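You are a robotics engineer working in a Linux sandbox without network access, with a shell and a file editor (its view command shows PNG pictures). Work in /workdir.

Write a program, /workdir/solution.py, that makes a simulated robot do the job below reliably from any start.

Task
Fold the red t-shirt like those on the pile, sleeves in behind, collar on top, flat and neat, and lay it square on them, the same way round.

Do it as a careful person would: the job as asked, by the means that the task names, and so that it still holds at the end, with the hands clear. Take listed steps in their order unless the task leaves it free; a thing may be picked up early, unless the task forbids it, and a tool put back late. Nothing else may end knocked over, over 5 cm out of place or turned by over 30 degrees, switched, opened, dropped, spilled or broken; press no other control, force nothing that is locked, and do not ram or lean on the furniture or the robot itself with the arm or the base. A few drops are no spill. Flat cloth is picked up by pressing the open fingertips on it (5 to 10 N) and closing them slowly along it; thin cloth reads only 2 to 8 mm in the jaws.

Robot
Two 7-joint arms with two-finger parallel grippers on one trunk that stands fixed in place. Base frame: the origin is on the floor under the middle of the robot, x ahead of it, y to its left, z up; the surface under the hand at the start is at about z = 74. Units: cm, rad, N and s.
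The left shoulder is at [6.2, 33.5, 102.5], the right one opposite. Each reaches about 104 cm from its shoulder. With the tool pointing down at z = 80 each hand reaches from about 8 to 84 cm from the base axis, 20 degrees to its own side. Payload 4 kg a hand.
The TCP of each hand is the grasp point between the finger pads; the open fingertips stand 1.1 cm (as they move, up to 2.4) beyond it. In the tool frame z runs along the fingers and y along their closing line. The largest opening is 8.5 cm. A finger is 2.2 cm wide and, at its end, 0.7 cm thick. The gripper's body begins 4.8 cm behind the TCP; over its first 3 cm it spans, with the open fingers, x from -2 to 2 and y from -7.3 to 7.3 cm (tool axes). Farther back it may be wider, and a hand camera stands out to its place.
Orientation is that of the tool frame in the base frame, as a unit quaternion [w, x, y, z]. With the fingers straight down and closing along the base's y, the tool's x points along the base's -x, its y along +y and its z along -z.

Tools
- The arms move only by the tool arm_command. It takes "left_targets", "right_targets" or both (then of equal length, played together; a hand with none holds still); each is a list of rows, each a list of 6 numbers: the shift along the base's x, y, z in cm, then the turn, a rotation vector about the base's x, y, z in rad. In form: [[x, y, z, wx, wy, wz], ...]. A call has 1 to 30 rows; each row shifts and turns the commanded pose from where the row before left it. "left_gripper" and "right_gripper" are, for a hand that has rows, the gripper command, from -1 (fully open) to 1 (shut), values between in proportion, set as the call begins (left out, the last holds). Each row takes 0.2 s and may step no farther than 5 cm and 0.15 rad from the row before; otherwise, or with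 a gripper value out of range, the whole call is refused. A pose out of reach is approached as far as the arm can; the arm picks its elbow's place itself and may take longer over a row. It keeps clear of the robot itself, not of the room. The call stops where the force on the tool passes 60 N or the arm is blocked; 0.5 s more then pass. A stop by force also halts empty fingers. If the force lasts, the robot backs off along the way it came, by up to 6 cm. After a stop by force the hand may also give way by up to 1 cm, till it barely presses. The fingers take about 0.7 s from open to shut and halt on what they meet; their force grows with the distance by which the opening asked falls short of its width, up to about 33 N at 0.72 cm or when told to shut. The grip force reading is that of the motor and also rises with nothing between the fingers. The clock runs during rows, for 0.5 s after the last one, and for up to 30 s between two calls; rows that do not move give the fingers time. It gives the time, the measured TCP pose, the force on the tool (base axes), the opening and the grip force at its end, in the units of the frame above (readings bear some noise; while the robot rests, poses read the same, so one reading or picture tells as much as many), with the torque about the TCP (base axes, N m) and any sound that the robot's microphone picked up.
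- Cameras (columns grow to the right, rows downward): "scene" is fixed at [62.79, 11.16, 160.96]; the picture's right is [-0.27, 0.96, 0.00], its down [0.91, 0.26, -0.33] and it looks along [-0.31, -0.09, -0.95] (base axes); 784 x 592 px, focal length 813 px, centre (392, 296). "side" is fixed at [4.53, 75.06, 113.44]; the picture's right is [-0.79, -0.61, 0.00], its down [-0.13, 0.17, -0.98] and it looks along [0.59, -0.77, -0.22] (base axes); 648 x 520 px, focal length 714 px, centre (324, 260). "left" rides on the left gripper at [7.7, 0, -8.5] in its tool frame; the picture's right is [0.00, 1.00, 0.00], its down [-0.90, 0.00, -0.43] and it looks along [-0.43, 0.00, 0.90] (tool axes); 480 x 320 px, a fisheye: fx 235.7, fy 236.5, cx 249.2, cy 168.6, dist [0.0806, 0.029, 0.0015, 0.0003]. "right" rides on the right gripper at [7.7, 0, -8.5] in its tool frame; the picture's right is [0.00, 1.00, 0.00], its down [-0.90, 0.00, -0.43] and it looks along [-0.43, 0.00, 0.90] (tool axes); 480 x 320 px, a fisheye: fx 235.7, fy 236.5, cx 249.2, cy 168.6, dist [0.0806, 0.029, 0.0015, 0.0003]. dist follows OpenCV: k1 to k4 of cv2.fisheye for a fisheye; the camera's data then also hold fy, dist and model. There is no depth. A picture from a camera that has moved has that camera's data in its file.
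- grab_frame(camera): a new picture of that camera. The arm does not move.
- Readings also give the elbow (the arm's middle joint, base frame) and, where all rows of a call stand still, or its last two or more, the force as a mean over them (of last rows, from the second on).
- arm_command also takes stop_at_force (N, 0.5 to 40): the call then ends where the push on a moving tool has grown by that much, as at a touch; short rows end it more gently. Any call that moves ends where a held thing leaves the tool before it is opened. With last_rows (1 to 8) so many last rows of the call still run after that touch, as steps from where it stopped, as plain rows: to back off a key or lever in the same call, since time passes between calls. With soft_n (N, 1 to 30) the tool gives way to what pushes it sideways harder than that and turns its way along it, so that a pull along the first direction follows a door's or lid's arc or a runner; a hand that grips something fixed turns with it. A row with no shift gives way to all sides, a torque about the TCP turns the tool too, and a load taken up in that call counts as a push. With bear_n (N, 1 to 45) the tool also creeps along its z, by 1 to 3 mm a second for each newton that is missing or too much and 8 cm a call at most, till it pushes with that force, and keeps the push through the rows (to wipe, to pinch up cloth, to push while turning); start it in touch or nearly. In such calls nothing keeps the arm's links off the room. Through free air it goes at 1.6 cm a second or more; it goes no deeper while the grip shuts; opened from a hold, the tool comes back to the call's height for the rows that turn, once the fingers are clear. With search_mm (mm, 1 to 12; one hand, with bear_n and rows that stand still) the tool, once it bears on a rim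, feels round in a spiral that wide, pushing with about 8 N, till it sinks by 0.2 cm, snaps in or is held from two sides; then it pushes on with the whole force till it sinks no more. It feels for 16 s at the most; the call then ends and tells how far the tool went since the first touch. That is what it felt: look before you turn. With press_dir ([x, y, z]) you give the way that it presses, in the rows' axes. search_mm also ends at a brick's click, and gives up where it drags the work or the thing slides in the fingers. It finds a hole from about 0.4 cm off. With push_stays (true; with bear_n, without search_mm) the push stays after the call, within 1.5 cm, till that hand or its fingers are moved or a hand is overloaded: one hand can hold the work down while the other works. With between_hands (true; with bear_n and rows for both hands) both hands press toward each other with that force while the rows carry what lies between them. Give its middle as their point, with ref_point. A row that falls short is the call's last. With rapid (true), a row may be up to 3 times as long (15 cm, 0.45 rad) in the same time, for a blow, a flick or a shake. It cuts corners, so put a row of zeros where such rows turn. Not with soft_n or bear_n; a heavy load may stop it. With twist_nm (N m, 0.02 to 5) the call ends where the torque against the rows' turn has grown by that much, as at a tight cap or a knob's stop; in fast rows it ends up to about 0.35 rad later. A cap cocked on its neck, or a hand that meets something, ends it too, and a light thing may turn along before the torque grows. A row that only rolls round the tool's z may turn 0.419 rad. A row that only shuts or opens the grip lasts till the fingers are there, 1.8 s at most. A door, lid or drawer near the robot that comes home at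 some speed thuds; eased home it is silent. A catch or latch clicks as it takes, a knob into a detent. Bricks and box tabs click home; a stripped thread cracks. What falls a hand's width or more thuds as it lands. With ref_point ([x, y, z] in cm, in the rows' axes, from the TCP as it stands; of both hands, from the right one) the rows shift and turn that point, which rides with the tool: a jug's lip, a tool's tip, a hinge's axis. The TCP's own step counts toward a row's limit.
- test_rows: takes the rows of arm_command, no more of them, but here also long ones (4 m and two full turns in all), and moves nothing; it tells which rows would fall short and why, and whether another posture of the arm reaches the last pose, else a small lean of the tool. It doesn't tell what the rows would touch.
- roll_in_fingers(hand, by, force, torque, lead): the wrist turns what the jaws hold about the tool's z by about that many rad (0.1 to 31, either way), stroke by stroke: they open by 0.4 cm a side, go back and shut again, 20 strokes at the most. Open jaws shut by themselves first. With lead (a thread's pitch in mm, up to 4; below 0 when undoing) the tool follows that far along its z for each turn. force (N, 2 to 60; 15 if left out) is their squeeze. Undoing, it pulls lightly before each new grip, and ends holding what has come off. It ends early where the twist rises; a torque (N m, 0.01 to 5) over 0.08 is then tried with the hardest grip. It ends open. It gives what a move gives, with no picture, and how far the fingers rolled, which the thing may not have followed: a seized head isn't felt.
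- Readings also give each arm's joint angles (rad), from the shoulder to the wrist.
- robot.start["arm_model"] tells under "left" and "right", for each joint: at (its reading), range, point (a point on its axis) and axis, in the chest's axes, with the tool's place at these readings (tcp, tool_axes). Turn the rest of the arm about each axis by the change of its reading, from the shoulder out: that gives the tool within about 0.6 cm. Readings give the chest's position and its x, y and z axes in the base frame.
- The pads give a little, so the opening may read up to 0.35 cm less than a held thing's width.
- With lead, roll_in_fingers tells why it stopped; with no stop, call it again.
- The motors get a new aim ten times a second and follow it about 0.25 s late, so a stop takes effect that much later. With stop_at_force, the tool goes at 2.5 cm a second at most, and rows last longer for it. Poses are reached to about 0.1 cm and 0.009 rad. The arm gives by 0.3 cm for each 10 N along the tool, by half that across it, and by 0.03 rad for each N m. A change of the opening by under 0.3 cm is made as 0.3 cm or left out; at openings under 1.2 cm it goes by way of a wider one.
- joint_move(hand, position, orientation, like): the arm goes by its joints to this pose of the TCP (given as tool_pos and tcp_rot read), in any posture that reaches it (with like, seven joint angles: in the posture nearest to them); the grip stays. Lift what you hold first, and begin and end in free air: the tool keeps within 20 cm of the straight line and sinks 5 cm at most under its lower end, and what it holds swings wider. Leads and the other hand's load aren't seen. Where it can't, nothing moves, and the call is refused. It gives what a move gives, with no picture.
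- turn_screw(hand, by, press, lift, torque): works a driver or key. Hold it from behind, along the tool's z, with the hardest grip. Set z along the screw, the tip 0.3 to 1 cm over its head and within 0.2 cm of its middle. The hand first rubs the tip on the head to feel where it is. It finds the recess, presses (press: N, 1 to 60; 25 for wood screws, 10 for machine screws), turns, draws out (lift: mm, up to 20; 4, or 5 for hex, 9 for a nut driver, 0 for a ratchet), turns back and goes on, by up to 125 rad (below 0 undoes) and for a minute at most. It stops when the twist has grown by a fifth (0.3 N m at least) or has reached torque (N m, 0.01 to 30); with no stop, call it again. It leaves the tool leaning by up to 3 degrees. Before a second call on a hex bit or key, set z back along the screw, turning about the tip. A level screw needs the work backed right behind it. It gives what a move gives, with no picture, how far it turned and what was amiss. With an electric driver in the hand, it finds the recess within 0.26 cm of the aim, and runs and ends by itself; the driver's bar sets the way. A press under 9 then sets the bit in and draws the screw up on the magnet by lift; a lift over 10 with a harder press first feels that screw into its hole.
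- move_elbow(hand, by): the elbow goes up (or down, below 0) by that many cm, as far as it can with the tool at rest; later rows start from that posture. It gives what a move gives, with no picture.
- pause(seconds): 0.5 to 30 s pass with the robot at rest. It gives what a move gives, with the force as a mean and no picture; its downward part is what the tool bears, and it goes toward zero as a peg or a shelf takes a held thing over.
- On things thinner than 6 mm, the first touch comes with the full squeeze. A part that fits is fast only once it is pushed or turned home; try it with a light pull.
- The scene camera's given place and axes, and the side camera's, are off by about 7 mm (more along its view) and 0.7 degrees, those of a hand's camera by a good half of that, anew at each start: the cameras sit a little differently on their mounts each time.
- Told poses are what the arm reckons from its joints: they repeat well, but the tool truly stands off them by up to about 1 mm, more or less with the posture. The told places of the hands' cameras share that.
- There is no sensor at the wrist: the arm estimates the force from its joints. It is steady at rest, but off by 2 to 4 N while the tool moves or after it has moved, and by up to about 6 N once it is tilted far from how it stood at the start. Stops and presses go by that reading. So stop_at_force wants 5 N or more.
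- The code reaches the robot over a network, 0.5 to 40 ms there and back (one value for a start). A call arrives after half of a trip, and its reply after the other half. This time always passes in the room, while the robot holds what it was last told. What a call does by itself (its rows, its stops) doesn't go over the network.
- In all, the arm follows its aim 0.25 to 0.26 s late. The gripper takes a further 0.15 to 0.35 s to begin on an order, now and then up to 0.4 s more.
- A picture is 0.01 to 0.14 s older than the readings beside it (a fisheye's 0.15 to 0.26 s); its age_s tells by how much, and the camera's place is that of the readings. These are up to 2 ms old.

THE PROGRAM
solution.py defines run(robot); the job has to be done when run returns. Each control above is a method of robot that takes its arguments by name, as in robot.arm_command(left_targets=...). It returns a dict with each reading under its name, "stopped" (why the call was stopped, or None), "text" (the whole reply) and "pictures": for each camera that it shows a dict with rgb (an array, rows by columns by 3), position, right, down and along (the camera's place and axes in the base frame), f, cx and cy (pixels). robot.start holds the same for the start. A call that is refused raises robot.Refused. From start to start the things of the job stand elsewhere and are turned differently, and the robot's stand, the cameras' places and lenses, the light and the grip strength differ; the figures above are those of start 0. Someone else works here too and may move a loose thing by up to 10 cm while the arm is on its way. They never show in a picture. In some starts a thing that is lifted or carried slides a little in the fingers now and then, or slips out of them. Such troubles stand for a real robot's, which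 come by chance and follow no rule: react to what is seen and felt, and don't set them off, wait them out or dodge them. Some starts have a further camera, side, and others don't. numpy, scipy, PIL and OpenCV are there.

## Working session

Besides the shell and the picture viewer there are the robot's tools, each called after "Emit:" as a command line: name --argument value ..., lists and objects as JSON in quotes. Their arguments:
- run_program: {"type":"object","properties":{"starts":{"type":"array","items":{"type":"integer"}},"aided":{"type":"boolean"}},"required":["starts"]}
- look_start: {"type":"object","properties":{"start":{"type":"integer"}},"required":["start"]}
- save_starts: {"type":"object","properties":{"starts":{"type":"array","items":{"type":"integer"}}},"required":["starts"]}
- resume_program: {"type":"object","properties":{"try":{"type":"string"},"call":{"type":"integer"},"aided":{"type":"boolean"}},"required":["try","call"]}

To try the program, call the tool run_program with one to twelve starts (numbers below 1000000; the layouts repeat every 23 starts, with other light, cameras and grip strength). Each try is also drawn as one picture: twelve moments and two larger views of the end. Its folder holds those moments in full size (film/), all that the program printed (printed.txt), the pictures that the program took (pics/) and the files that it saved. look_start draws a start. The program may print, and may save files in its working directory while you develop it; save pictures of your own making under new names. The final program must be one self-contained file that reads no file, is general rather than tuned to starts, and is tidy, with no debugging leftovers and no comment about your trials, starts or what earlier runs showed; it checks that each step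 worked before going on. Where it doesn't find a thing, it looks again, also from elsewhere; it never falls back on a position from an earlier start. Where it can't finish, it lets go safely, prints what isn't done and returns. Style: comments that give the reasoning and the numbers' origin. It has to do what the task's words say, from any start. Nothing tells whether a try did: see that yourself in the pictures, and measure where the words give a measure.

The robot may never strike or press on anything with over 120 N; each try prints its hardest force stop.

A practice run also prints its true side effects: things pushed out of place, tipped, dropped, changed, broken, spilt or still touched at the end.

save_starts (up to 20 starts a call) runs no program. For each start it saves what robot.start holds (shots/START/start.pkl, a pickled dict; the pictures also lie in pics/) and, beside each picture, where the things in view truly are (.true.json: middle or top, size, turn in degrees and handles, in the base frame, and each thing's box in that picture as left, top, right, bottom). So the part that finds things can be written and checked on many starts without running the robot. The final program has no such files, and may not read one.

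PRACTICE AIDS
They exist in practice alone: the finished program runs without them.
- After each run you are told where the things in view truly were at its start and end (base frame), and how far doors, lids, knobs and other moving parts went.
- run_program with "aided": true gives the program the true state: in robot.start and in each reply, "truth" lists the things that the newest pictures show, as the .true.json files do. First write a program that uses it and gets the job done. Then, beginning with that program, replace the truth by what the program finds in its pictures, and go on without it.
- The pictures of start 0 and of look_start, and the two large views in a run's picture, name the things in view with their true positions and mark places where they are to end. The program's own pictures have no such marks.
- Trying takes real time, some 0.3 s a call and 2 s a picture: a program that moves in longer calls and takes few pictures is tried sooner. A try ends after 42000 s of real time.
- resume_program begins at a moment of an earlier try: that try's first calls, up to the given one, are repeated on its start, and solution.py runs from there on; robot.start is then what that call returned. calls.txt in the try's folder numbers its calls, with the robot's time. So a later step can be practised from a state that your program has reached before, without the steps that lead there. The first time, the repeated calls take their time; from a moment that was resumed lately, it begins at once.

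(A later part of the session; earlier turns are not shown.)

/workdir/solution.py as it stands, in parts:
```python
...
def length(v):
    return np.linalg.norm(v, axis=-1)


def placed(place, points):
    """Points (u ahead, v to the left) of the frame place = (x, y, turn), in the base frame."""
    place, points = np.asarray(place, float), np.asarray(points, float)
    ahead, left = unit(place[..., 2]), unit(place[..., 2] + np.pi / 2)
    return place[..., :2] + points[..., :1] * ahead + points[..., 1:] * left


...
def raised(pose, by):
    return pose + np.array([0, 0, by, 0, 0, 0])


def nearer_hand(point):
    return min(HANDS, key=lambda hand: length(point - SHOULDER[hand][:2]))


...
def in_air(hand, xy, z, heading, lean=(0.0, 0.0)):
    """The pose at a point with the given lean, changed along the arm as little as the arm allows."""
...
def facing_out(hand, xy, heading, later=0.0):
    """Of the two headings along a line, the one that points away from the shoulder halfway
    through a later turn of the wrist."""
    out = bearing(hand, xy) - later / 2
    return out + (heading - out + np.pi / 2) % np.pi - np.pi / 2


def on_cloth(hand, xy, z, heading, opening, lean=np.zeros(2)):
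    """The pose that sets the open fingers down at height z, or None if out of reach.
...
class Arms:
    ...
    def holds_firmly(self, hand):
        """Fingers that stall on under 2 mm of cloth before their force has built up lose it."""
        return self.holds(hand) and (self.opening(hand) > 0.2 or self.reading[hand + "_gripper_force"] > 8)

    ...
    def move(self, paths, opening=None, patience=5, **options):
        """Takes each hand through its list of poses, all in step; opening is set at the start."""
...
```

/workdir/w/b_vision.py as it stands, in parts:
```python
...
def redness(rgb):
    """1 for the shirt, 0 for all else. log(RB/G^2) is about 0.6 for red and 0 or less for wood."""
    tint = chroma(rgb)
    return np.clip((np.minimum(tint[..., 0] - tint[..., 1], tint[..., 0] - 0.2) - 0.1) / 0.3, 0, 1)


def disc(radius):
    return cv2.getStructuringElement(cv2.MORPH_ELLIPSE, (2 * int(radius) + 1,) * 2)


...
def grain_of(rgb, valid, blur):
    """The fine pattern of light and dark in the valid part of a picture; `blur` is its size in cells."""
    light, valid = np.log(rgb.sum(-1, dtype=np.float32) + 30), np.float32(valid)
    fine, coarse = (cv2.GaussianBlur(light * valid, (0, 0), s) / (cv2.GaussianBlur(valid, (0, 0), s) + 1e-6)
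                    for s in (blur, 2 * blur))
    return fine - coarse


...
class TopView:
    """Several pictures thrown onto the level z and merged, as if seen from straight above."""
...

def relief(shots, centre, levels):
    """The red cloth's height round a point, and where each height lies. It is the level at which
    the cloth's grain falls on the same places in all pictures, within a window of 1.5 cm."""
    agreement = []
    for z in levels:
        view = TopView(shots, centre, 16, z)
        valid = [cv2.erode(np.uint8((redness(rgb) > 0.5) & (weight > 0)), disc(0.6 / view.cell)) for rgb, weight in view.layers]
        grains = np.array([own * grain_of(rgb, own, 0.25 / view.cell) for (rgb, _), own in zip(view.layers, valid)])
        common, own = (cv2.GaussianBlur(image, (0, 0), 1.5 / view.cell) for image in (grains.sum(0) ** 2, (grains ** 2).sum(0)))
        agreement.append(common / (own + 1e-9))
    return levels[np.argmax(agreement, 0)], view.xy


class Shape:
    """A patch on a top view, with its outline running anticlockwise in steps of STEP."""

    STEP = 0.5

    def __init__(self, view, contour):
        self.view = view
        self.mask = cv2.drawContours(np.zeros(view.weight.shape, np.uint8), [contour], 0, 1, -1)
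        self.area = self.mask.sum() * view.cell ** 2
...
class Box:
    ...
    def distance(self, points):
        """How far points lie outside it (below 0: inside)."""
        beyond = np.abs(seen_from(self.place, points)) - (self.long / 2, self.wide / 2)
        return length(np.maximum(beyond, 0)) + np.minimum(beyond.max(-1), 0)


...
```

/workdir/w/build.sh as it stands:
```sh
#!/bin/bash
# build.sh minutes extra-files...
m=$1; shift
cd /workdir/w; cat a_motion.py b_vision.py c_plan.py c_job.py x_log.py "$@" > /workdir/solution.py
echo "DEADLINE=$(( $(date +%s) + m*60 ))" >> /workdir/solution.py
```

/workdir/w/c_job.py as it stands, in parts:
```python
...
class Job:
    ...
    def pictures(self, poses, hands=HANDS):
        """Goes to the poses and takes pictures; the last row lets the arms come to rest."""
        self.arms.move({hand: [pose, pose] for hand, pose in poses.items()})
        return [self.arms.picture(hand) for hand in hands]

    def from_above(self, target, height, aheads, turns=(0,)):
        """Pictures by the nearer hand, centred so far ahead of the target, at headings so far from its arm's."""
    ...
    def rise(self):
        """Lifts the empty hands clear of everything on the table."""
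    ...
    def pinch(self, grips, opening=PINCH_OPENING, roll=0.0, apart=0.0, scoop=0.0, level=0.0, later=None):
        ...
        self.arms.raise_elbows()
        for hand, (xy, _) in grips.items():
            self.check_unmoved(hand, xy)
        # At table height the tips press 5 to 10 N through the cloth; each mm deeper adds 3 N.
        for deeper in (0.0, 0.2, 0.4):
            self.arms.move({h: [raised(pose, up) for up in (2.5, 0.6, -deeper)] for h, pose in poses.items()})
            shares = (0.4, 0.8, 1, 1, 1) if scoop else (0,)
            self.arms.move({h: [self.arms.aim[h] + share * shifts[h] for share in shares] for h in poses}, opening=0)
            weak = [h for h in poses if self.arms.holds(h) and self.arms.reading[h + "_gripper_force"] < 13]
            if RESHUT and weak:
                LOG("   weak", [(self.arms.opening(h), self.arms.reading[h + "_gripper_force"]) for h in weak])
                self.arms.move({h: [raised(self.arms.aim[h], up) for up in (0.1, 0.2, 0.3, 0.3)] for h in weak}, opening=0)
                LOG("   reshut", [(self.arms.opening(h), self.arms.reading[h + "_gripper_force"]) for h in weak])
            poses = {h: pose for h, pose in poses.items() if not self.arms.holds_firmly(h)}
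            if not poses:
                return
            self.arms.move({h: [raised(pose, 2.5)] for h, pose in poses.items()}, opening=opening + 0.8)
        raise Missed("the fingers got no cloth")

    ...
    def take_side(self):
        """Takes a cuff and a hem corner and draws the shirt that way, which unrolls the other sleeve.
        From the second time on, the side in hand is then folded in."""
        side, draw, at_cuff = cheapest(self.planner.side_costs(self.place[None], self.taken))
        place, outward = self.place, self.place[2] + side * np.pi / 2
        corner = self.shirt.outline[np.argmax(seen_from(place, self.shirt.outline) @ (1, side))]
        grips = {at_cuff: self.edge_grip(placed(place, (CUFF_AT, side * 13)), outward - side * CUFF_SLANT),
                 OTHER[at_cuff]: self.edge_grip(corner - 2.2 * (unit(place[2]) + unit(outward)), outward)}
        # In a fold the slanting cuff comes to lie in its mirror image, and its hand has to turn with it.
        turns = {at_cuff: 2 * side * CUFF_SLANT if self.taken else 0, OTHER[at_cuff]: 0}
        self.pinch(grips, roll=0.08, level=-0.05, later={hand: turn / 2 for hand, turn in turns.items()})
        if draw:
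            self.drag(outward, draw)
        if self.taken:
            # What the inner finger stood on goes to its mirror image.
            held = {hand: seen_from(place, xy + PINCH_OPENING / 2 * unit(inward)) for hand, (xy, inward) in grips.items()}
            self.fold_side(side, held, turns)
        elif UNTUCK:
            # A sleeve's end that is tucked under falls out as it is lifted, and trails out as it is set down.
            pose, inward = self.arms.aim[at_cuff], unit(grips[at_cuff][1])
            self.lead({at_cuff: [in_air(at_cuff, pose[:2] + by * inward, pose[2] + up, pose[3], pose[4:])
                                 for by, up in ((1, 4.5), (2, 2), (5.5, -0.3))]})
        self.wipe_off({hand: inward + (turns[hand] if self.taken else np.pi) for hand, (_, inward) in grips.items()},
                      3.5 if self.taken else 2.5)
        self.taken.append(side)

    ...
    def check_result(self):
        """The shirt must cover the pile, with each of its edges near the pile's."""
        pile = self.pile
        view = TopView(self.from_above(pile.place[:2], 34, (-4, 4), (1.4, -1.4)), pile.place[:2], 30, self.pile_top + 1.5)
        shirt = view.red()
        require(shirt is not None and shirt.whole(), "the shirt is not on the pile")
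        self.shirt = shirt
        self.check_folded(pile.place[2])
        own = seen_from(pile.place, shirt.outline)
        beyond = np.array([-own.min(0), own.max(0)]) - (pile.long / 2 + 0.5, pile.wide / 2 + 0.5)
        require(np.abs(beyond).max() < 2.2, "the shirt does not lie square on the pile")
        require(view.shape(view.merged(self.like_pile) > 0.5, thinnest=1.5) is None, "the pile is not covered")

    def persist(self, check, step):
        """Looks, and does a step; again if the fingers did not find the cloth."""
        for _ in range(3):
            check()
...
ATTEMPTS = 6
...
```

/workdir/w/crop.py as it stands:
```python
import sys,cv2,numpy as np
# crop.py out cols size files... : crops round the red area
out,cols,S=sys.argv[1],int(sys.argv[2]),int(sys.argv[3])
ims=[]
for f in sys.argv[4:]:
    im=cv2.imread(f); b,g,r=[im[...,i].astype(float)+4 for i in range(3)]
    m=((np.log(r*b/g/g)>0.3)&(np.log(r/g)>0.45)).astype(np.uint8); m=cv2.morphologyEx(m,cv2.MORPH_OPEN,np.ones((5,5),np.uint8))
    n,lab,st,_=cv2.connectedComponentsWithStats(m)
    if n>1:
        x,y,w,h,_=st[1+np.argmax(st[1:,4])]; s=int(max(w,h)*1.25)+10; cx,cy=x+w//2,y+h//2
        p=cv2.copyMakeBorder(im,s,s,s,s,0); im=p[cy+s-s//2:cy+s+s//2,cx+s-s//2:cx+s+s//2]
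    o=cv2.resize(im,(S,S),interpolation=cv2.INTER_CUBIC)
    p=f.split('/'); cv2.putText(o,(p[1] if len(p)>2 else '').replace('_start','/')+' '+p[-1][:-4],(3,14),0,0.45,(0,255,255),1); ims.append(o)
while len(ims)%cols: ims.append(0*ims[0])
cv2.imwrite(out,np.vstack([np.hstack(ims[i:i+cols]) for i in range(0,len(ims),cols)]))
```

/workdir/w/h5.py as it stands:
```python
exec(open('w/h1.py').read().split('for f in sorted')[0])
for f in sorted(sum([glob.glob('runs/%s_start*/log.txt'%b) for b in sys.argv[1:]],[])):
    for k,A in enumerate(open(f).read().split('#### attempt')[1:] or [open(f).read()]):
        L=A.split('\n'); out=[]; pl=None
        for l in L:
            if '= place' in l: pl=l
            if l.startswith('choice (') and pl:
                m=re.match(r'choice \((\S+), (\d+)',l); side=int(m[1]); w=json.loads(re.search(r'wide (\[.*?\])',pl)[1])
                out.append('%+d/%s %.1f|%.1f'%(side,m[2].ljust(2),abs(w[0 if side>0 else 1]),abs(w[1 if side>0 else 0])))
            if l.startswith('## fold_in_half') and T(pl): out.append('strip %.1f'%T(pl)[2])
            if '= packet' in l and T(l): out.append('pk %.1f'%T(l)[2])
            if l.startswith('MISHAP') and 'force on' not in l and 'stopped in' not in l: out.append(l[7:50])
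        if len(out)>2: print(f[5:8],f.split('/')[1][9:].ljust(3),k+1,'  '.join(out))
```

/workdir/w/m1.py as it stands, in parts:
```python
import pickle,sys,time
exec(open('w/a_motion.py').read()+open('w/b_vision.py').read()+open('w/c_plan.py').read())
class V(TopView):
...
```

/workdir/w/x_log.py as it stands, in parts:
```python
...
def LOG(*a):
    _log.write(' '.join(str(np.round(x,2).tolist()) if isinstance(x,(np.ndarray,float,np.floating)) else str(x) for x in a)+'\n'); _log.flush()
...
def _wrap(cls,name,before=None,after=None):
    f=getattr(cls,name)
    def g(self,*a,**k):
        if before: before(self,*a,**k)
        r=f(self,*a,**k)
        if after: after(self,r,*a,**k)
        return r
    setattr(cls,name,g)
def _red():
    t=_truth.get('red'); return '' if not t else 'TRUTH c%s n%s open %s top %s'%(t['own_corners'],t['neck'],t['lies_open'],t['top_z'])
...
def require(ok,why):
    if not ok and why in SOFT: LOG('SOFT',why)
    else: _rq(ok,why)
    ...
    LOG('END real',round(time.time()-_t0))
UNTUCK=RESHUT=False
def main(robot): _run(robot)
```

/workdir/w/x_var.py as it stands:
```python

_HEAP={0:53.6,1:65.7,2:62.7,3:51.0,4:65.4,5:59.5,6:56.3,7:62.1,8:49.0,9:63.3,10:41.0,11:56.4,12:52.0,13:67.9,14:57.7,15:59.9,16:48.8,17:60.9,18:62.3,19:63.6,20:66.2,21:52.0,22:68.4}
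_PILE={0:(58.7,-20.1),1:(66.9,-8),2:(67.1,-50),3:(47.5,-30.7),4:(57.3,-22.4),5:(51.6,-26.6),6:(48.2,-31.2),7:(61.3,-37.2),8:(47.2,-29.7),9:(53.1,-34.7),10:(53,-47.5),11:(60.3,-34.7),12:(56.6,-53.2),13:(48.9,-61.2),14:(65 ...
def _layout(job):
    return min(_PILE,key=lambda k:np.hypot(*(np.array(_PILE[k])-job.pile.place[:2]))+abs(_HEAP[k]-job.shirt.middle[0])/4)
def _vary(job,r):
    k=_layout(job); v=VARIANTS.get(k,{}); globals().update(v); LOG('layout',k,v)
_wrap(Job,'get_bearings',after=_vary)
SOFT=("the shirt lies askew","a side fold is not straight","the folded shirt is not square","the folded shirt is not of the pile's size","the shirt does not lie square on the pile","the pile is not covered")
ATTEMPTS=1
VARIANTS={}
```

```bash
cd /workdir; python3 - <<'E'
import re
s=open('w/b_vision.py').read()
a=s.index('def relief('); b=s.index('class Shape:')
s=s[:a]+'''def relief(shots, centre, levels):
    """The red cloth's heights round a point, and where they lie: for each patch of 1.5 cm, the level at
    which its grain falls on the same places in pairs of pictures. Both pictures of a pair have the
    same heading, so that an error of the camera's mount shifts them alike."""
    agreement = []
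    for z in levels:
        view = TopView(shots, centre, 16, z)
        valid = [cv2.erode(np.uint8((redness(rgb) > 0.5) & (weight > 0)), disc(0.6 / view.cell)) for rgb, weight in view.layers]
        grains = np.array([own * grain_of(rgb, own, 0.25 / view.cell) for (rgb, _), own in zip(view.layers, valid)])
        common, total = (cv2.GaussianBlur(image.sum(0), (0, 0), 1.5 / view.cell) for image in (grains[::2] * grains[1::2], grains ** 2))
        agreement.append(common / (total + 1e-9))
    return levels[np.argmax(agreement, 0)], view.xy


'''+s[b:]
open('w/b_vision.py','w').write(s)
s=open('w/c_job.py').read()
a=s.index("            weak = [h for h in poses"); b=s.index("            poses = {h: pose for h, pose in poses.items() if not self.arms.holds_firmly(h)}")
s=s[:a]+s[b:]
s=s.replace("        elif UNTUCK:\n","        else:\n")
s=s.replace('''        """The shirt must cover the pile, with each of its edges near the pile's."""
        pile = self.pile
        view = TopView(self.from_above(pile.place[:2], 34, (-4, 4), (1.4, -1.4)), pile.place[:2], 30, self.pile_top + 1.5)
''','''        """The shirt must lie flat and cover the pile, with each of its edges near the pile's."""
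        pile = self.pile
        shots = self.from_above(pile.place[:2], 36, (-7, 7), (1.4, -1.4))
        view = TopView(shots, pile.place[:2], 30, self.pile_top + 1.5)
''')
s=s.replace('''is None, "the pile is not covered")
''','''is None, "the pile is not covered")
        # Folded smoothly the shirt is 3 to 4 cm thick. A corner that is crumpled inside it adds 1 cm or more.
        heights, xy = relief(shots, pile.place[:2], self.pile_top + np.arange(0, 8, 0.2))
        require(np.percentile(heights[pile.distance(xy) < -2.5], 97) < self.pile_top + 4.5, "the folded shirt is not flat")
''')
open('w/c_job.py','w').write(s)
s=open('w/x_log.py').read()
s=s.replace("UNTUCK=RESHUT=False\n","""_rl=relief; _H=[None]
def relief(shots,centre,levels):
    H,xy=_rl(shots,centre,levels); _H[0]=H,xy; inner=length(xy-centre)<7
    LOG('   = relief',np.percentile(H[inner],[97,50,5]),'base',np.array([length(shots[k]['position']-shots[k+1]['position']) for k in (0,2)]),_red())
    im=cv2.applyColorMap(np.uint8(np.clip((H-79)/5,0,1)*255),cv2.COLORMAP_JET); _n[0]+=1; cv2.imwrite('d%02d_relief.png'%_n[0],np.ascontiguousarray(im[::-1,::-1]))
    return H,xy
""")
open('w/x_log.py','w').write(s)
E
cat > w/x_b12.py <<'E'
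SOFT=(); ATTEMPTS=2; _att=[0]
def _pat(s,spots,opening,up):
    p=s.pile.place; s.rise(); hand=nearer_hand(p[:2]); path=[]
    for xy in spots:
        pose=on_cloth(hand,xy,s.pile_top+up,facing_out(hand,xy,p[2]),opening)
        if pose is None: continue
        air=lambda z:in_air(hand,pose[:2],pose[2]+z,pose[3],pose[4:])
        s.arms.move({hand:[air(10),air(4),raised(pose,1.5),pose,pose]},opening=opening)
        s.arms.move({hand:[raised(pose,1.5),air(5)]})
def _pats(s,r):
    global SOFT
    SOFT=("the folded shirt is not square","the folded shirt is not of the pile's size","the shirt does not lie square on the pile","the pile is not covered","the folded shirt is not flat")
    try:
        p=s.pile.place
        LOG('### pat middle'); _pat(s,placed(p,[(0,-3.5),(0,3.5),(-4,3.5),(-4,-3.5)]),5,1.5); s.check_result()
        LOG('### pat fold'); _pat(s,placed(p,[(-8.5,-4.5),(-8.5,4.5)]),5,1.1); s.check_result()
    except Mishap: pass
_wrap(Job,'attempt',before=lambda s:(_att.__setitem__(0,_att[0]+1),LOG('#### attempt',_att[0])),after=_pats)
VARIANTS={}
E
cd w; ./build.sh 200 x_var.py x_b12.py; python3 -m pyflakes ../solution.py 2>/dev/null | head; timeout 500 python3 mock2.py 4 2>&1 | tail -15
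```

```text
Not done yet: the folded shirt is not flat
Not done yet: the folded shirt is not flat
Giving up: the red shirt does not lie folded neatly on the pile.
4 st 8 aw 198 stretch=71.0@lay_by_co -near=-37.32@lay_on_pi j6=1.89@lay_by_he -low=-5.06@lay_by_he -gap=-13.59@fold_in_h -sing=-38.8@survey outside=-12.3@take_side j7=1.72@lay_on_pi [66.0,18.0,-0.1] cost 0.0 0.0 [66.0,18.0,-0.1] cost 0.0 0.0 [66.0,18.0,-0.1] cost 0.0 0.0 [63.0,18.0,-0.1] cost 0.0 0.0 [66.0,15.0,0.7] cost 0.0 6.93 (1,13,'right') 4.54 (-1,13,'right') 3.07 (1,0,'right') 2.79 16 2.6 [66.0,18.0,-0.1] cost 0.0 0.0 [66.0,18.0,-0.1] cost 0.0 0.0 [63.0,15.0,-0.1] cost 0.0 0.0 [66.0,15.0,0.7] cost 0.0 6.93 (1,13,'right') 4.61 (-1,13,'right') 3.12 (1,0,'right') 2.77 16 2.61
```

```bash
cd /workdir/w; ./build.sh 230 x_var.py x_b12.py; python3 -m py_compile ../solution.py && tail -3 ../solution.py
```

```text
_wrap(Job,'attempt',before=lambda s:(_att.__setitem__(0,_att[0]+1),LOG('#### attempt',_att[0])),after=_pats)
VARIANTS={}
DEADLINE=1798599662
```

Emit:
run_program --starts '[254,255,257,259,262,264,267,269,270,271,274,275]' --aided true

```text
start 254: the program ran to its end; ended at 356 s after 243 calls; force stops 0; side effects: none; picture: runs/023_start254/film.png
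truly, at the start (base frame, cm): red t-shirt middle [65.7, 30.4, 76.6], its own corners (two of the hem, then the upper outer ends) [[67.6, 30.2, 74.1], [62.9, 34.9, 74.1], [59.8, 37.9, 74.5], [74.0, 25.0, 74.1]], the middle of its top edge [62.8, 41.5, 74.1], 24% lying open; folded teal t-shirt middle [66.9, -8.0, 77.1], turned -75.0 degrees
truly, at the end (base frame, cm): red t-shirt middle [66.3, -7.9, 79.3], its own corners (two of the hem, then the upper outer ends) [[73.3, -2.5, 78.9], [74.3, -9.1, 79.1], [72.6, -7.1, 80.0], [68.0, -11.2, 79.0]], the middle of its top edge [76.7, -3.8, 78.3], 29% lying open
Done: the red shirt lies folded on the pile.

start 255: the program ran to its end; ended at 341 s after 235 calls; force stops 0; side effects: none; picture: runs/023_start255/film.png
truly, at the start (base frame, cm): red t-shirt middle [62.7, -6.1, 76.6], its own corners (two of the hem, then the upper outer ends) [[64.2, -7.4, 74.1], [62.9, -0.8, 74.1], [62.1, 3.3, 74.5], [66.5, -15.3, 74.1]], the middle of its top edge [66.6, 4.7, 74.1], 24% lying open
truly, at the end (base frame, cm): red t-shirt middle [66.9, -48.9, 79.4], its own corners (two of the hem, then the upper outer ends) [[76.3, -50.0, 79.1], [72.0, -56.4, 79.1], [73.4, -48.3, 81.0], [65.5, -51.0, 79.1]], the middle of its top edge [75.1, -54.4, 78.3], 27% lying open; folded teal t-shirt middle [67.1, -50.0, 77.1], turned -123.0 degrees; folded grey t-shirt middle [68.0, -49.8, 75.0], turned -125.0 degrees
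Done: the red shirt lies folded on the pile.

start 257: the program ran to its end; ended at 349 s after 244 calls; force stops 0; side effects: none; picture: runs/023_start257/film.png
truly, at the start (base frame, cm): red t-shirt middle [65.4, 2.2, 76.6], its own corners (two of the hem, then the upper outer ends) [[67.0, 1.2, 74.1], [64.8, 7.5, 74.1], [63.3, 11.4, 74.5], [70.5, -6.3, 74.1]], the middle of its top edge [67.5, 13.5, 74.1], 24% lying open; folded teal t-shirt middle [57.3, -22.5, 77.1], turned -76.0 degrees; folded grey t-shirt middle [58.2, -21.2, 75.0], turned -78.0 degrees
truly, at the end (base frame, cm): red t-shirt middle [56.5, -22.4, 79.3], its own corners (two of the hem, then the upper outer ends) [[62.0, -15.6, 79.0], [64.4, -23.6, 79.0], [57.5, -17.7, 79.4], [56.7, -21.6, 79.2]], the middle of its top edge [68.0, -20.2, 78.3], 30% lying open; folded teal t-shirt middle [57.3, -22.5, 77.1], turned -76.0 degrees; folded grey t-shirt middle [58.2, -21.2, 75.0], turned -78.0 degrees
Done: the red shirt lies folded on the pile.

start 259: the program ran to its end; ended at 346 s after 245 calls; force stops 0; side effects: none; picture: runs/023_start259/film.png
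truly, at the start (base frame, cm): red t-shirt middle [56.3, 5.3, 76.6], its own corners (two of the hem, then the upper outer ends) [[58.1, 4.7, 74.1], [54.4, 10.3, 74.1], [52.1, 13.8, 74.5], [63.2, -1.7, 74.1]], the middle of its top edge [55.7, 16.8, 74.1], 24% lying open; folded teal t-shirt middle [48.2, -31.2, 77.1], turned -61.0 degrees; folded grey t-shirt middle [48.8, -30.7, 75.0], turned -64.0 degrees
truly, at the end (base frame, cm): red t-shirt middle [47.1, -30.8, 79.2], its own corners (two of the hem, then the upper outer ends) [[51.2, -24.0, 79.0], [54.6, -29.2, 79.5], [47.4, -22.9, 79.6], [51.0, -31.7, 79.4]], the middle of its top edge [57.2, -25.6, 78.3], 29% lying open; folded teal t-shirt middle [48.2, -31.2, 77.1], turned -61.0 degrees; folded grey t-shirt middle [48.8, -30.7, 75.0], turned -64.0 degrees
Done: the red shirt lies folded on the pile.

start 262: the program ran to its end; ended at 742 s after 485 calls; force stops 0; side effects: none; picture: runs/023_start262/film.png
truly, at the start (base frame, cm): red t-shirt middle [63.3, -2.1, 76.6], its own corners (two of the hem, then the upper outer ends) [[64.7, -3.4, 74.1], [63.8, 3.2, 74.1], [63.2, 7.4, 74.5], [66.5, -11.5, 74.1]], the middle of its top edge [67.8, 8.5, 74.1], 24% lying open; folded teal t-shirt middle [53.2, -34.7, 77.1], turned -102.0 degrees; folded grey t-shirt middle [54.1, -34.8, 75.0], turned -104.0 degrees
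truly, at the end (base frame, cm): red t-shirt middle [52.0, -34.7, 79.3], its own corners (two of the hem, then the upper outer ends) [[60.2, -32.0, 78.8], [57.8, -40.3, 78.9], [57.5, -30.8, 79.7], [52.0, -36.6, 78.6]], the middle of its top edge [63.3, -38.0, 78.3], 29% lying open; folded teal t-shirt middle [53.2, -34.7, 77.1], turned -102.0 degrees; folded grey t-shirt middle [54.1, -34.8, 75.0], turned -104.0 degrees
Not done yet: the folded shirt is not flat
Done: the red shirt lies folded on the pile.

start 264: the program ran to its end; ended at 318 s after 229 calls; force stops 0; side effects: none; picture: runs/023_start264/film.png
truly, at the start (base frame, cm): red t-shirt middle [56.4, 1.4, 76.6], its own corners (two of the hem, then the upper outer ends) [[58.3, 1.5, 74.1], [52.9, 5.3, 74.1], [49.4, 7.7, 74.5], [65.5, -2.6, 74.1]], the middle of its top edge [51.7, 11.8, 74.1], 24% lying open; folded teal t-shirt middle [60.3, -34.7, 77.1], turned -122.0 degrees; folded grey t-shirt middle [61.2, -34.5, 75.0], turned -125.0 degrees
truly, at the end (base frame, cm): red t-shirt middle [58.5, -32.7, 79.3], its own corners (two of the hem, then the upper outer ends) [[68.2, -34.1, 79.0], [60.0, -23.3, 76.3], [54.0, -38.6, 78.2], [59.2, -31.7, 78.2]], the middle of its top edge [68.6, -41.0, 78.3], 32% lying open; folded teal t-shirt middle [60.3, -34.7, 77.1], turned -122.0 degrees; folded grey t-shirt middle [61.2, -34.5, 75.0], turned -125.0 degrees
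Done: the red shirt lies folded on the pile.

start 267: the program ran to its end; ended at 304 s after 202 calls; force stops 0; side effects: none; picture: runs/023_start267/film.png
truly, at the start (base frame, cm): red t-shirt middle [57.7, 12.2, 76.6], its own corners (two of the hem, then the upper outer ends) [[59.4, 11.3, 74.1], [56.8, 17.5, 74.1], [55.1, 21.3, 74.5], [63.3, 4.1, 74.1]], the middle of its top edge [59.2, 23.6, 74.1], 24% lying open; folded teal t-shirt middle [65.1, -16.2, 77.1], turned -122.0 degrees
truly, at the end (base frame, cm): red t-shirt middle [59.6, 34.0, 76.7], its own corners (two of the hem, then the upper outer ends) [[50.7, 39.3, 74.2], [53.6, 21.3, 74.5], [55.3, 23.1, 74.1], [56.5, 38.6, 74.1]], the middle of its top edge [59.5, 36.7, 74.2], 23% lying open; folded teal t-shirt middle [65.1, -16.2, 77.1], turned -122.0 degrees; folded grey t-shirt middle [65.9, -16.0, 75.0], turned -125.0 degrees
Not done yet: the folded shirt is not of the pile's size
Not done yet: the shirt has been moved
Giving up: the red shirt does not lie folded neatly on the pile.

start 269: the program ran to its end; ended at 410 s after 272 calls; force stops 0; side effects: none; picture: runs/023_start269/film.png
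truly, at the start (base frame, cm): red t-shirt middle [48.8, -16.9, 76.6], its own corners (two of the hem, then the upper outer ends) [[50.7, -17.3, 74.1], [46.6, -12.0, 74.1], [44.0, -8.7, 74.5], [56.3, -23.4, 74.1]], the middle of its top edge [47.4, -5.5, 74.1], 24% lying open; folded teal t-shirt middle [54.8, -57.4, 77.1], turned -62.0 degrees; folded grey t-shirt middle [55.4, -56.9, 75.0], turned -64.0 degrees
truly, at the end (base frame, cm): red t-shirt middle [61.4, -10.4, 75.4], its own corners (two of the hem, then the upper outer ends) [[46.9, -4.9, 74.2], [71.8, 9.1, 74.8], [54.3, 3.8, 76.1], [58.6, -32.8, 74.2]], the middle of its top edge [56.7, -16.2, 74.6], 46% lying open
Not done yet: the folded shirt is not square
Not done yet: the left hand fell short
Giving up: the red shirt does not lie folded neatly on the pile.

start 270: the program ran to its end; ended at 349 s after 247 calls; force stops 0; side effects: none; picture: runs/023_start270/film.png
truly, at the start (base frame, cm): red t-shirt middle [60.9, 1.7, 76.6], its own corners (two of the hem, then the upper outer ends) [[62.8, 1.3, 74.1], [58.6, 6.5, 74.1], [56.0, 9.8, 74.5], [68.5, -4.7, 74.1]], the middle of its top edge [59.3, 13.1, 74.1], 24% lying open; folded teal t-shirt middle [52.2, -29.2, 77.1], turned -70.0 degrees; folded grey t-shirt middle [53.1, -28.2, 75.0], turned -73.0 degrees
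truly, at the end (base frame, cm): red t-shirt middle [51.6, -28.9, 79.3], its own corners (two of the hem, then the upper outer ends) [[58.4, -22.6, 79.5], [60.4, -29.5, 78.8], [52.8, -24.0, 79.8], [49.8, -30.0, 78.6]], the middle of its top edge [61.9, -24.4, 78.4], 28% lying open; folded teal t-shirt middle [52.3, -29.2, 77.1], turned -70.0 degrees; folded grey t-shirt middle [53.1, -28.2, 75.0], turned -73.0 degrees
Done: the red shirt lies folded on the pile.

start 271: the program ran to its end; ended at 337 s after 244 calls; force stops 0; side effects: none; picture: runs/023_start271/film.png
truly, at the start (base frame, cm): red t-shirt middle [62.3, -3.7, 76.6], its own corners (two of the hem, then the upper outer ends) [[64.2, -4.0, 74.1], [59.7, 0.9, 74.1], [56.8, 4.0, 74.5], [70.3, -9.5, 74.1]], the middle of its top edge [59.9, 7.5, 74.1], 24% lying open; folded teal t-shirt middle [58.9, -37.6, 77.1], turned -61.0 degrees; folded grey t-shirt middle [59.5, -37.1, 75.0], turned -63.0 degrees
truly, at the end (base frame, cm): red t-shirt middle [58.3, -37.9, 79.3], its own corners (two of the hem, then the upper outer ends) [[63.8, -29.0, 79.3], [67.9, -35.9, 79.3], [58.6, -30.7, 79.5], [60.9, -41.7, 79.1]], the middle of its top edge [68.5, -34.0, 78.3], 28% lying open; folded teal t-shirt middle [58.9, -37.6, 77.1], turned -61.0 degrees; folded grey t-shirt middle [59.5, -37.1, 75.0], turned -63.0 degrees
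Done: the red shirt lies folded on the pile.

start 274: the program ran to its end; ended at 685 s after 398 calls; force stops 0; side effects: none; picture: runs/023_start274/film.png
truly, at the start (base frame, cm): red t-shirt middle [52.0, -8.0, 76.6], its own corners (two of the hem, then the upper outer ends) [[53.7, -8.8, 74.1], [50.5, -2.9, 74.1], [48.5, 0.8, 74.5], [58.3, -15.6, 74.1]], the middle of its top edge [52.4, 3.5, 74.1], 24% lying open; folded teal t-shirt middle [45.1, -38.9, 77.1], turned -82.0 degrees; folded grey t-shirt middle [46.3, -37.9, 75.0], turned -85.0 degrees
truly, at the end (base frame, cm): red t-shirt middle [57.8, 7.1, 74.6], its own corners (two of the hem, then the upper outer ends) [[76.9, 18.0, 74.2], [75.9, -13.2, 74.8], [43.1, -5.4, 75.1], [54.4, 18.8, 74.5]], the middle of its top edge [40.0, 12.5, 74.2], 84% lying open; folded teal t-shirt middle [45.1, -38.9, 77.1], turned -82.0 degrees; folded grey t-shirt middle [46.3, -37.9, 75.0], turned -85.0 degrees
Not done yet: the folded shirt is not square
Not done yet: the shirt does not lie flat
Giving up: the red shirt does not lie folded neatly on the pile.

start 275: the program ran to its end; ended at 334 s after 242 calls; force stops 0; side effects: none; picture: runs/023_start275/film.png
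truly, at the start (base frame, cm): red t-shirt middle [68.4, -6.9, 76.6], its own corners (two of the hem, then the upper outer ends) [[70.0, -7.9, 74.1], [67.9, -1.6, 74.1], [66.5, 2.4, 74.5], [73.3, -15.5, 74.1]], the middle of its top edge [70.7, 4.4, 74.1], 24% lying open
truly, at the end (base frame, cm): red t-shirt middle [76.4, -31.4, 79.3], its own corners (two of the hem, then the upper outer ends) [[85.0, -25.6, 79.3], [83.8, -36.0, 79.2], [79.4, -26.7, 79.5], [76.0, -32.1, 78.6]], the middle of its top edge [87.3, -30.8, 78.3], 29% lying open; folded teal t-shirt middle [76.6, -31.4, 77.1], turned -88.0 degrees; folded grey t-shirt middle [77.6, -30.9, 75.0], turned -91.0 degrees
Done: the red shirt lies folded on the pile.
```

```bash
cd /workdir; python3 w/h2.py 023; python3 w/h5.py 023; for d in runs/023_start*; do echo $d; grep -E "^###|= relief|= result|SOFT|^MISHAP" $d/log.txt | grep -v "force on the tool changed" | sed -E 's/TRUTH.* top/top/' | cut -c1-170; done
```

```text
023 254 pull 20 hem0 [20.1 -0.2] dpull [-20.7   1.9] dfold [2.1 0.5] neck 1.3 1.2 3.6 rel -0.0 [('0.44', '8.6'), ('0.36', '30.8')] ['0.76', '0.56'] top 81.7
023 255 pull 12 hem0 [20.5 -0.1] dpull [-13.2   0.1] dfold [2.4 0.6] neck -0.3 -0.2 -0.3 rel -0.7 [('0.2', '21.0'), ('0.2', '21.5')] ['0.72', '0.4'] top 83.1
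023 257 pull 16 hem0 [20.9  1.1] dpull [-17.6  -1.1] dfold [ 1.7 -0.1] neck -0.9 -1.1 -1.7 rel 0.4 [('0.16', '35.8'), ('0.29', '35.7')] ['0.6', '0.47'] top 81.9
023 259 pull 12 hem0 [20.7  1.3] dpull [-13.5  -0. ] dfold [2.1 0.5] neck -0.7 -1.0 0.6 rel 0.8 [('0.15', '34.6'), ('0.4', '10.8')] ['0.44', '0.51'] top 82.0
023 262 pull 16 hem0 [20.4  1. ] dpull [-17.1  -2.9] dfold [4.4 1. ] neck 0.3 -0.8 -3.9 rel -2.3 [('0.04', '31.3'), ('0.48', '30.6')] ['0.59', '0.48'] BAD
023 262 pull 16 hem0 [20.8  0.6] dpull [-17.4  -1. ] dfold [1.9 0.2] neck -0.1 0.0 -0.7 rel 0.2 [('0.29', '31.1'), ('0.33', '30.7')] ['0.64', '0.77'] top 81.9
023 264 pull 12 hem0 [20.8 -0.3] dpull [-13.3   0.6] dfold [1.2 0.1] neck 0.2 -0.3 -1.0 rel -1.8 [('0.32', '27.9'), ('0.32', '27.9')] ['0.61', '0.44'] top 82.5
023 267 pull 20 hem0 [20.3 -1. ] dpull [-20.9   0.2] dfold [1.8 0.1] neck -0.6 -1.2 -2.6 rel -2.3 [('0.17', '38.9'), ('0.4', '39.0')]  BAD
023 269 pull 4  hem0 [20.4  1.3] dpull [-6.4  2.5] dfold [3.2 0.3] neck -0.4 -1.0 -0.3 rel -2.8 [('0.33', '32.0'), ('0.35', '31.8')] ['0.59', '0.55'] BAD
023 270 pull 16 hem0 [21.2  0.9] dpull [-17.5  -0.9] dfold [ 2.3 -0.2] neck 0.1 0.3 0.4 rel 1.3 [('0.24', '39.9'), ('0.24', '39.6')] ['0.49', '0.57'] top 81.6
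023 271 pull 12 hem0 [20.9  0.7] dpull [-13.3  -0. ] dfold [2.7 0.4] neck 0.1 -0.5 -1.0 rel -1.4 [('0.15', '23.1'), ('0.34', '23.1')] ['0.72', '0.57'] top 82.1
023 274 pull 4  hem0 [21.3  0.8] dpull [-5.7 -2. ] dfold [ 2.  -0.6] neck 0.4 0.2 -0.4 rel 1.7 [('0.2', '40.2'), ('0.4', '40.5')] ['0.56', '0.26'] BAD
023 275 pull 16 hem0 [20.6  0.6] dpull [-17.3  -1.2] dfold [ 2.1 -0.1] neck 0.5 0.2 -1.5 rel -0.6 [('0.24', '26.8'), ('0.36', '27.3')] ['0.68', '0.6'] top 81.8
023 254 1 +1/11 21.5|19.1  -1/13 19.2|21.7  +1/0  23.8|11.9  strip 79.5  pk 77.5  pk 81.7  pk 81.3  pk 81.3
023 255 1 +1/13 20.0|20.2  -1/13 25.0|20.9  +1/0  22.4|9.2  strip 76.7  pk 77.8  pk 83.1  pk 82.4
023 257 1 +1/13 19.5|19.5  -1/13 25.0|19.8  +1/0  22.1|9.6  strip 77.0  pk 77.9  pk 81.9  pk 81.4  pk 81.3
023 259 1 +1/13 21.2|20.9  -1/13 25.0|21.3  +1/0  21.9|9.0  strip 76.5  pk 77.7  pk 82.0  pk 81.8  pk 81.2
023 262 1 +1/15 19.4|20.5  -1/13 24.3|19.6  +1/0  22.5|9.6  strip 77.1  pk 78.3  pk 82.8  the folded shirt is not flat
023 262 2 +1/13 19.3|22.3  -1/13 23.7|20.0  +1/0  23.5|9.5  strip 76.4  pk 77.6  pk 81.9  pk 81.7  pk 81.7
023 264 1 +1/13 19.9|19.6  -1/13 23.7|21.1  +1/0  22.9|10.4  strip 77.7  pk 77.5  pk 82.5  pk 82.3
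023 267 1 -1/13 16.7|19.8  +1/13 21.7|17.6  -1/0  17.3|9.6  strip 77.8  the folded shirt is not of the pile's size  pk 80.0
023 269 1 +1/13 24.1|19.8  -1/13 24.3|22.1  +1/0  22.8|9.5  strip 78.5  pk 78.0  the folded shirt is not square  pk 83.2
023 270 1 +1/13 21.0|23.2  -1/13 24.9|21.0  +1/0  23.9|9.3  strip 76.7  pk 78.0  pk 81.6  pk 81.4  pk 81.3
023 271 1 +1/13 20.5|20.1  -1/13 24.7|20.3  +1/0  23.8|9.6  strip 76.6  pk 77.7  pk 82.1  pk 81.7  pk 81.7
023 274 1 +1/13 20.3|22.4  -1/13 24.4|20.5  +1/0  22.6|9.5  strip 77.2  pk 77.8  the folded shirt is not square  pk 83.2
023 275 1 +1/15 20.3|19.6  -1/13 24.1|19.7  +1/0  21.8|10.3  strip 77.2  pk 77.9  pk 81.8  pk 81.7  pk 81.5
runs/023_start254
#### attempt 1
   = relief [81.54, 80.94, 80.54] base [7.67, 7.8] top 81.7
   = result lo [-10.95, -9.86] hi [11.55, 9.68] pile [10.87, 9.04] area 402.2 top 81.7
### pat middle
   = relief [80.74, 80.34, 79.94] base [7.74, 7.63] top 81.3
   = result lo [-10.94, -9.81] hi [11.53, 9.78] pile [10.87, 9.04] area 402.92 top 81.3
### pat fold
   = relief [80.74, 79.94, 79.54] base [7.81, 7.66] top 81.3
   = result lo [-11.09, -9.9] hi [11.48, 9.68] pile [10.87, 9.04] area 406.12 top 81.3
runs/023_start255
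#### attempt 1
   = relief [81.63, 80.23, 80.03] base [7.91, 7.83] top 83.1
   = result lo [-10.68, -9.64] hi [11.24, 10.4] pile [10.87, 9.03] area 382.08 top 83.1
### pat middle
   = relief [81.03, 80.03, 79.83] base [7.77, 7.74] top 82.4
   = result lo [-10.73, -9.69] hi [11.21, 10.32] pile [10.87, 9.03] area 386.44 top 82.4
### pat fold
MISHAP stopped in row 2 (right hand): the held thing left the tool; the commanded pose is now the measured one
runs/023_start257
#### attempt 1
   = relief [81.37, 80.37, 79.97] base [8.43, 8.44] top 81.9
   = result lo [-10.55, -9.95] hi [12.24, 10.06] pile [10.83, 8.97] area 425.48 top 81.9
### pat middle
   = relief [80.77, 80.17, 79.77] base [8.45, 8.41] top 81.4
   = result lo [-10.66, -9.86] hi [12.13, 10.0] pile [10.83, 8.97] area 425.12 top 81.4
### pat fold
   = relief [79.77, 79.37, 78.77] base [8.4, 8.4] top 81.3
   = result lo [-10.81, -9.93] hi [12.22, 9.96] pile [10.83, 8.97] area 430.0 top 81.3
runs/023_start259
#### attempt 1
   = relief [80.71, 79.91, 79.71] base [8.41, 8.5] top 82.0
   = result lo [-10.97, -8.93] hi [11.51, 10.19] pile [10.87, 8.96] area 402.84 top 82.0
### pat middle
   = relief [80.51, 80.11, 79.71] base [8.37, 8.47] top 81.8
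   = result lo [-10.98, -8.94] hi [11.48, 10.23] pile [10.87, 8.96] area 401.6 top 81.8
### pat fold
   = relief [79.91, 79.51, 79.31] base [8.44, 8.44] top 81.2
   = result lo [-11.25, -8.98] hi [11.49, 10.26] pile [10.87, 8.96] area 406.76 top 81.2
runs/023_start262
#### attempt 1
   = relief [82.18, 81.18, 79.78] base [8.51, 8.49] top 82.8
MISHAP the folded shirt is not flat
   = result lo [-10.78, -10.37] hi [10.36, 10.17] pile [10.92, 9.02] area 399.0 top 82.8
#### attempt 2
   = relief [81.78, 81.18, 79.78] base [8.46, 8.5] top 81.9
   = result lo [-11.19, -10.26] hi [11.57, 9.5] pile [10.94, 9.04] area 413.0 top 81.9
### pat middle
   = relief [80.98, 80.58, 79.98] base [8.42, 8.47] top 81.7
   = result lo [-11.16, -10.34] hi [11.6, 9.5] pile [10.94, 9.04] area 415.28 top 81.7
### pat fold
   = relief [80.78, 80.18, 79.38] base [8.54, 8.56] top 81.7
   = result lo [-11.52, -10.42] hi [11.57, 9.48] pile [10.94, 9.04] area 420.2 top 81.7
runs/023_start264
#### attempt 1
   = relief [81.8, 80.2, 79.0] base [8.55, 8.66] top 82.5
   = result lo [-12.16, -11.07] hi [11.39, 10.52] pile [10.86, 9.05] area 451.12 top 82.5
### pat middle
   = relief [81.0, 79.6, 78.6] base [8.65, 8.61] top 82.3
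   = result lo [-11.9, -11.14] hi [11.4, 10.56] pile [10.86, 9.05] area 449.92 top 82.3
### pat fold
MISHAP stopped in row 2 (right hand): the held thing left the tool; the commanded pose is now the measured one
runs/023_start267
#### attempt 1
MISHAP the folded shirt is not of the pile's size
#### attempt 2
MISHAP the shirt has been moved
runs/023_start269
#### attempt 1
MISHAP the folded shirt is not square
   = result lo [-10.8, -10.5] hi [11.98, 11.64] pile [10.83, 8.98] area 420.04 top 83.2
#### attempt 2
MISHAP the left hand fell short
MISHAP the left hand fell short
runs/023_start270
#### attempt 1
   = relief [80.93, 80.53, 79.73] base [8.39, 8.33] top 81.6
   = result lo [-10.38, -9.31] hi [11.4, 9.9] pile [10.9, 8.92] area 389.08 top 81.6
### pat middle
   = relief [80.73, 80.13, 79.73] base [8.41, 8.47] top 81.4
   = result lo [-10.39, -9.44] hi [11.51, 9.79] pile [10.9, 8.92] area 389.16 top 81.4
### pat fold
   = relief [80.73, 80.13, 79.73] base [8.5, 8.55] top 81.3
   = result lo [-10.63, -9.45] hi [11.56, 9.83] pile [10.9, 8.92] area 392.84 top 81.3
runs/023_start271
#### attempt 1
   = relief [81.76, 80.96, 80.36] base [8.47, 8.54] top 82.1
   = result lo [-10.43, -10.22] hi [11.22, 9.74] pile [10.91, 8.96] area 395.28 top 82.1
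### pat middle
   = relief [80.56, 80.16, 79.96] base [8.48, 8.49] top 81.7
   = result lo [-10.44, -10.12] hi [11.29, 9.89] pile [10.91, 8.96] area 397.16 top 81.7
### pat fold
   = relief [80.56, 80.16, 79.56] base [8.48, 8.51] top 81.7
   = result lo [-10.64, -10.19] hi [11.3, 9.8] pile [10.91, 8.96] area 398.88 top 81.7
runs/023_start274
#### attempt 1
MISHAP the folded shirt is not square
   = result lo [-12.31, -10.71] hi [10.3, 10.85] pile [10.97, 8.98] area 412.76 top 83.2
#### attempt 2
MISHAP the shirt does not lie flat
runs/023_start275
#### attempt 1
   = relief [81.01, 80.21, 79.61] base [7.32, 7.39] top 81.8
   = result lo [-9.71, -10.67] hi [11.31, 10.05] pile [10.88, 9.0] area 407.08 top 81.8
### pat middle
   = relief [81.01, 80.21, 79.81] base [7.33, 7.34] top 81.7
   = result lo [-9.87, -10.69] hi [11.45, 10.02] pile [10.88, 9.0] area 409.44 top 81.7
### pat fold
   = relief [80.81, 80.21, 79.81] base [7.35, 7.33] top 81.5
   = result lo [-10.08, -10.69] hi [11.48, 10.03] pile [10.88, 9.0] area 414.36 top 81.5
```

```bash
cd /workdir; cat > w/tr.py <<'E'
import sys,glob,re,os
# tr.py dirs... : per attempt: strip, packet pinch, packet scene/side, lifted scene/side, result
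out=[]
for a in sys.argv[1:]:
    d,_,n=a.partition(':'); fs=sorted(glob.glob(d+'/d*'),key=lambda f:int(re.search(r'/d(\d+)_',f)[1]))
    i=[k for k,f in enumerate(fs) if 'pinch_lay_on_pile' in f and 'pinch_lay_on_pile' not in fs[k-1]][int(n or 0)]
    back=lambda s:[f for f in fs[:i] if s in f][-1]
    fwd=lambda s:next((f for f in fs[i:] if s in f),fs[i])
    side=any('_side.jpg' in f for f in fs)
    out+=[back('pinch_fold_in_half'),fs[i],back('packet_scene'),fwd('led_lay_on_pile_side' if side else 'led_lay_on_pile_scene'),fwd('led_lay_on_pile_scene'),fwd('_result.png')]
print(' '.join(out))
E
python3 w/crop.py /tmp/r1.png 6 270 $(python3 w/tr.py runs/023_start{255,262,264,269,274})
```

```text
(no output)
```

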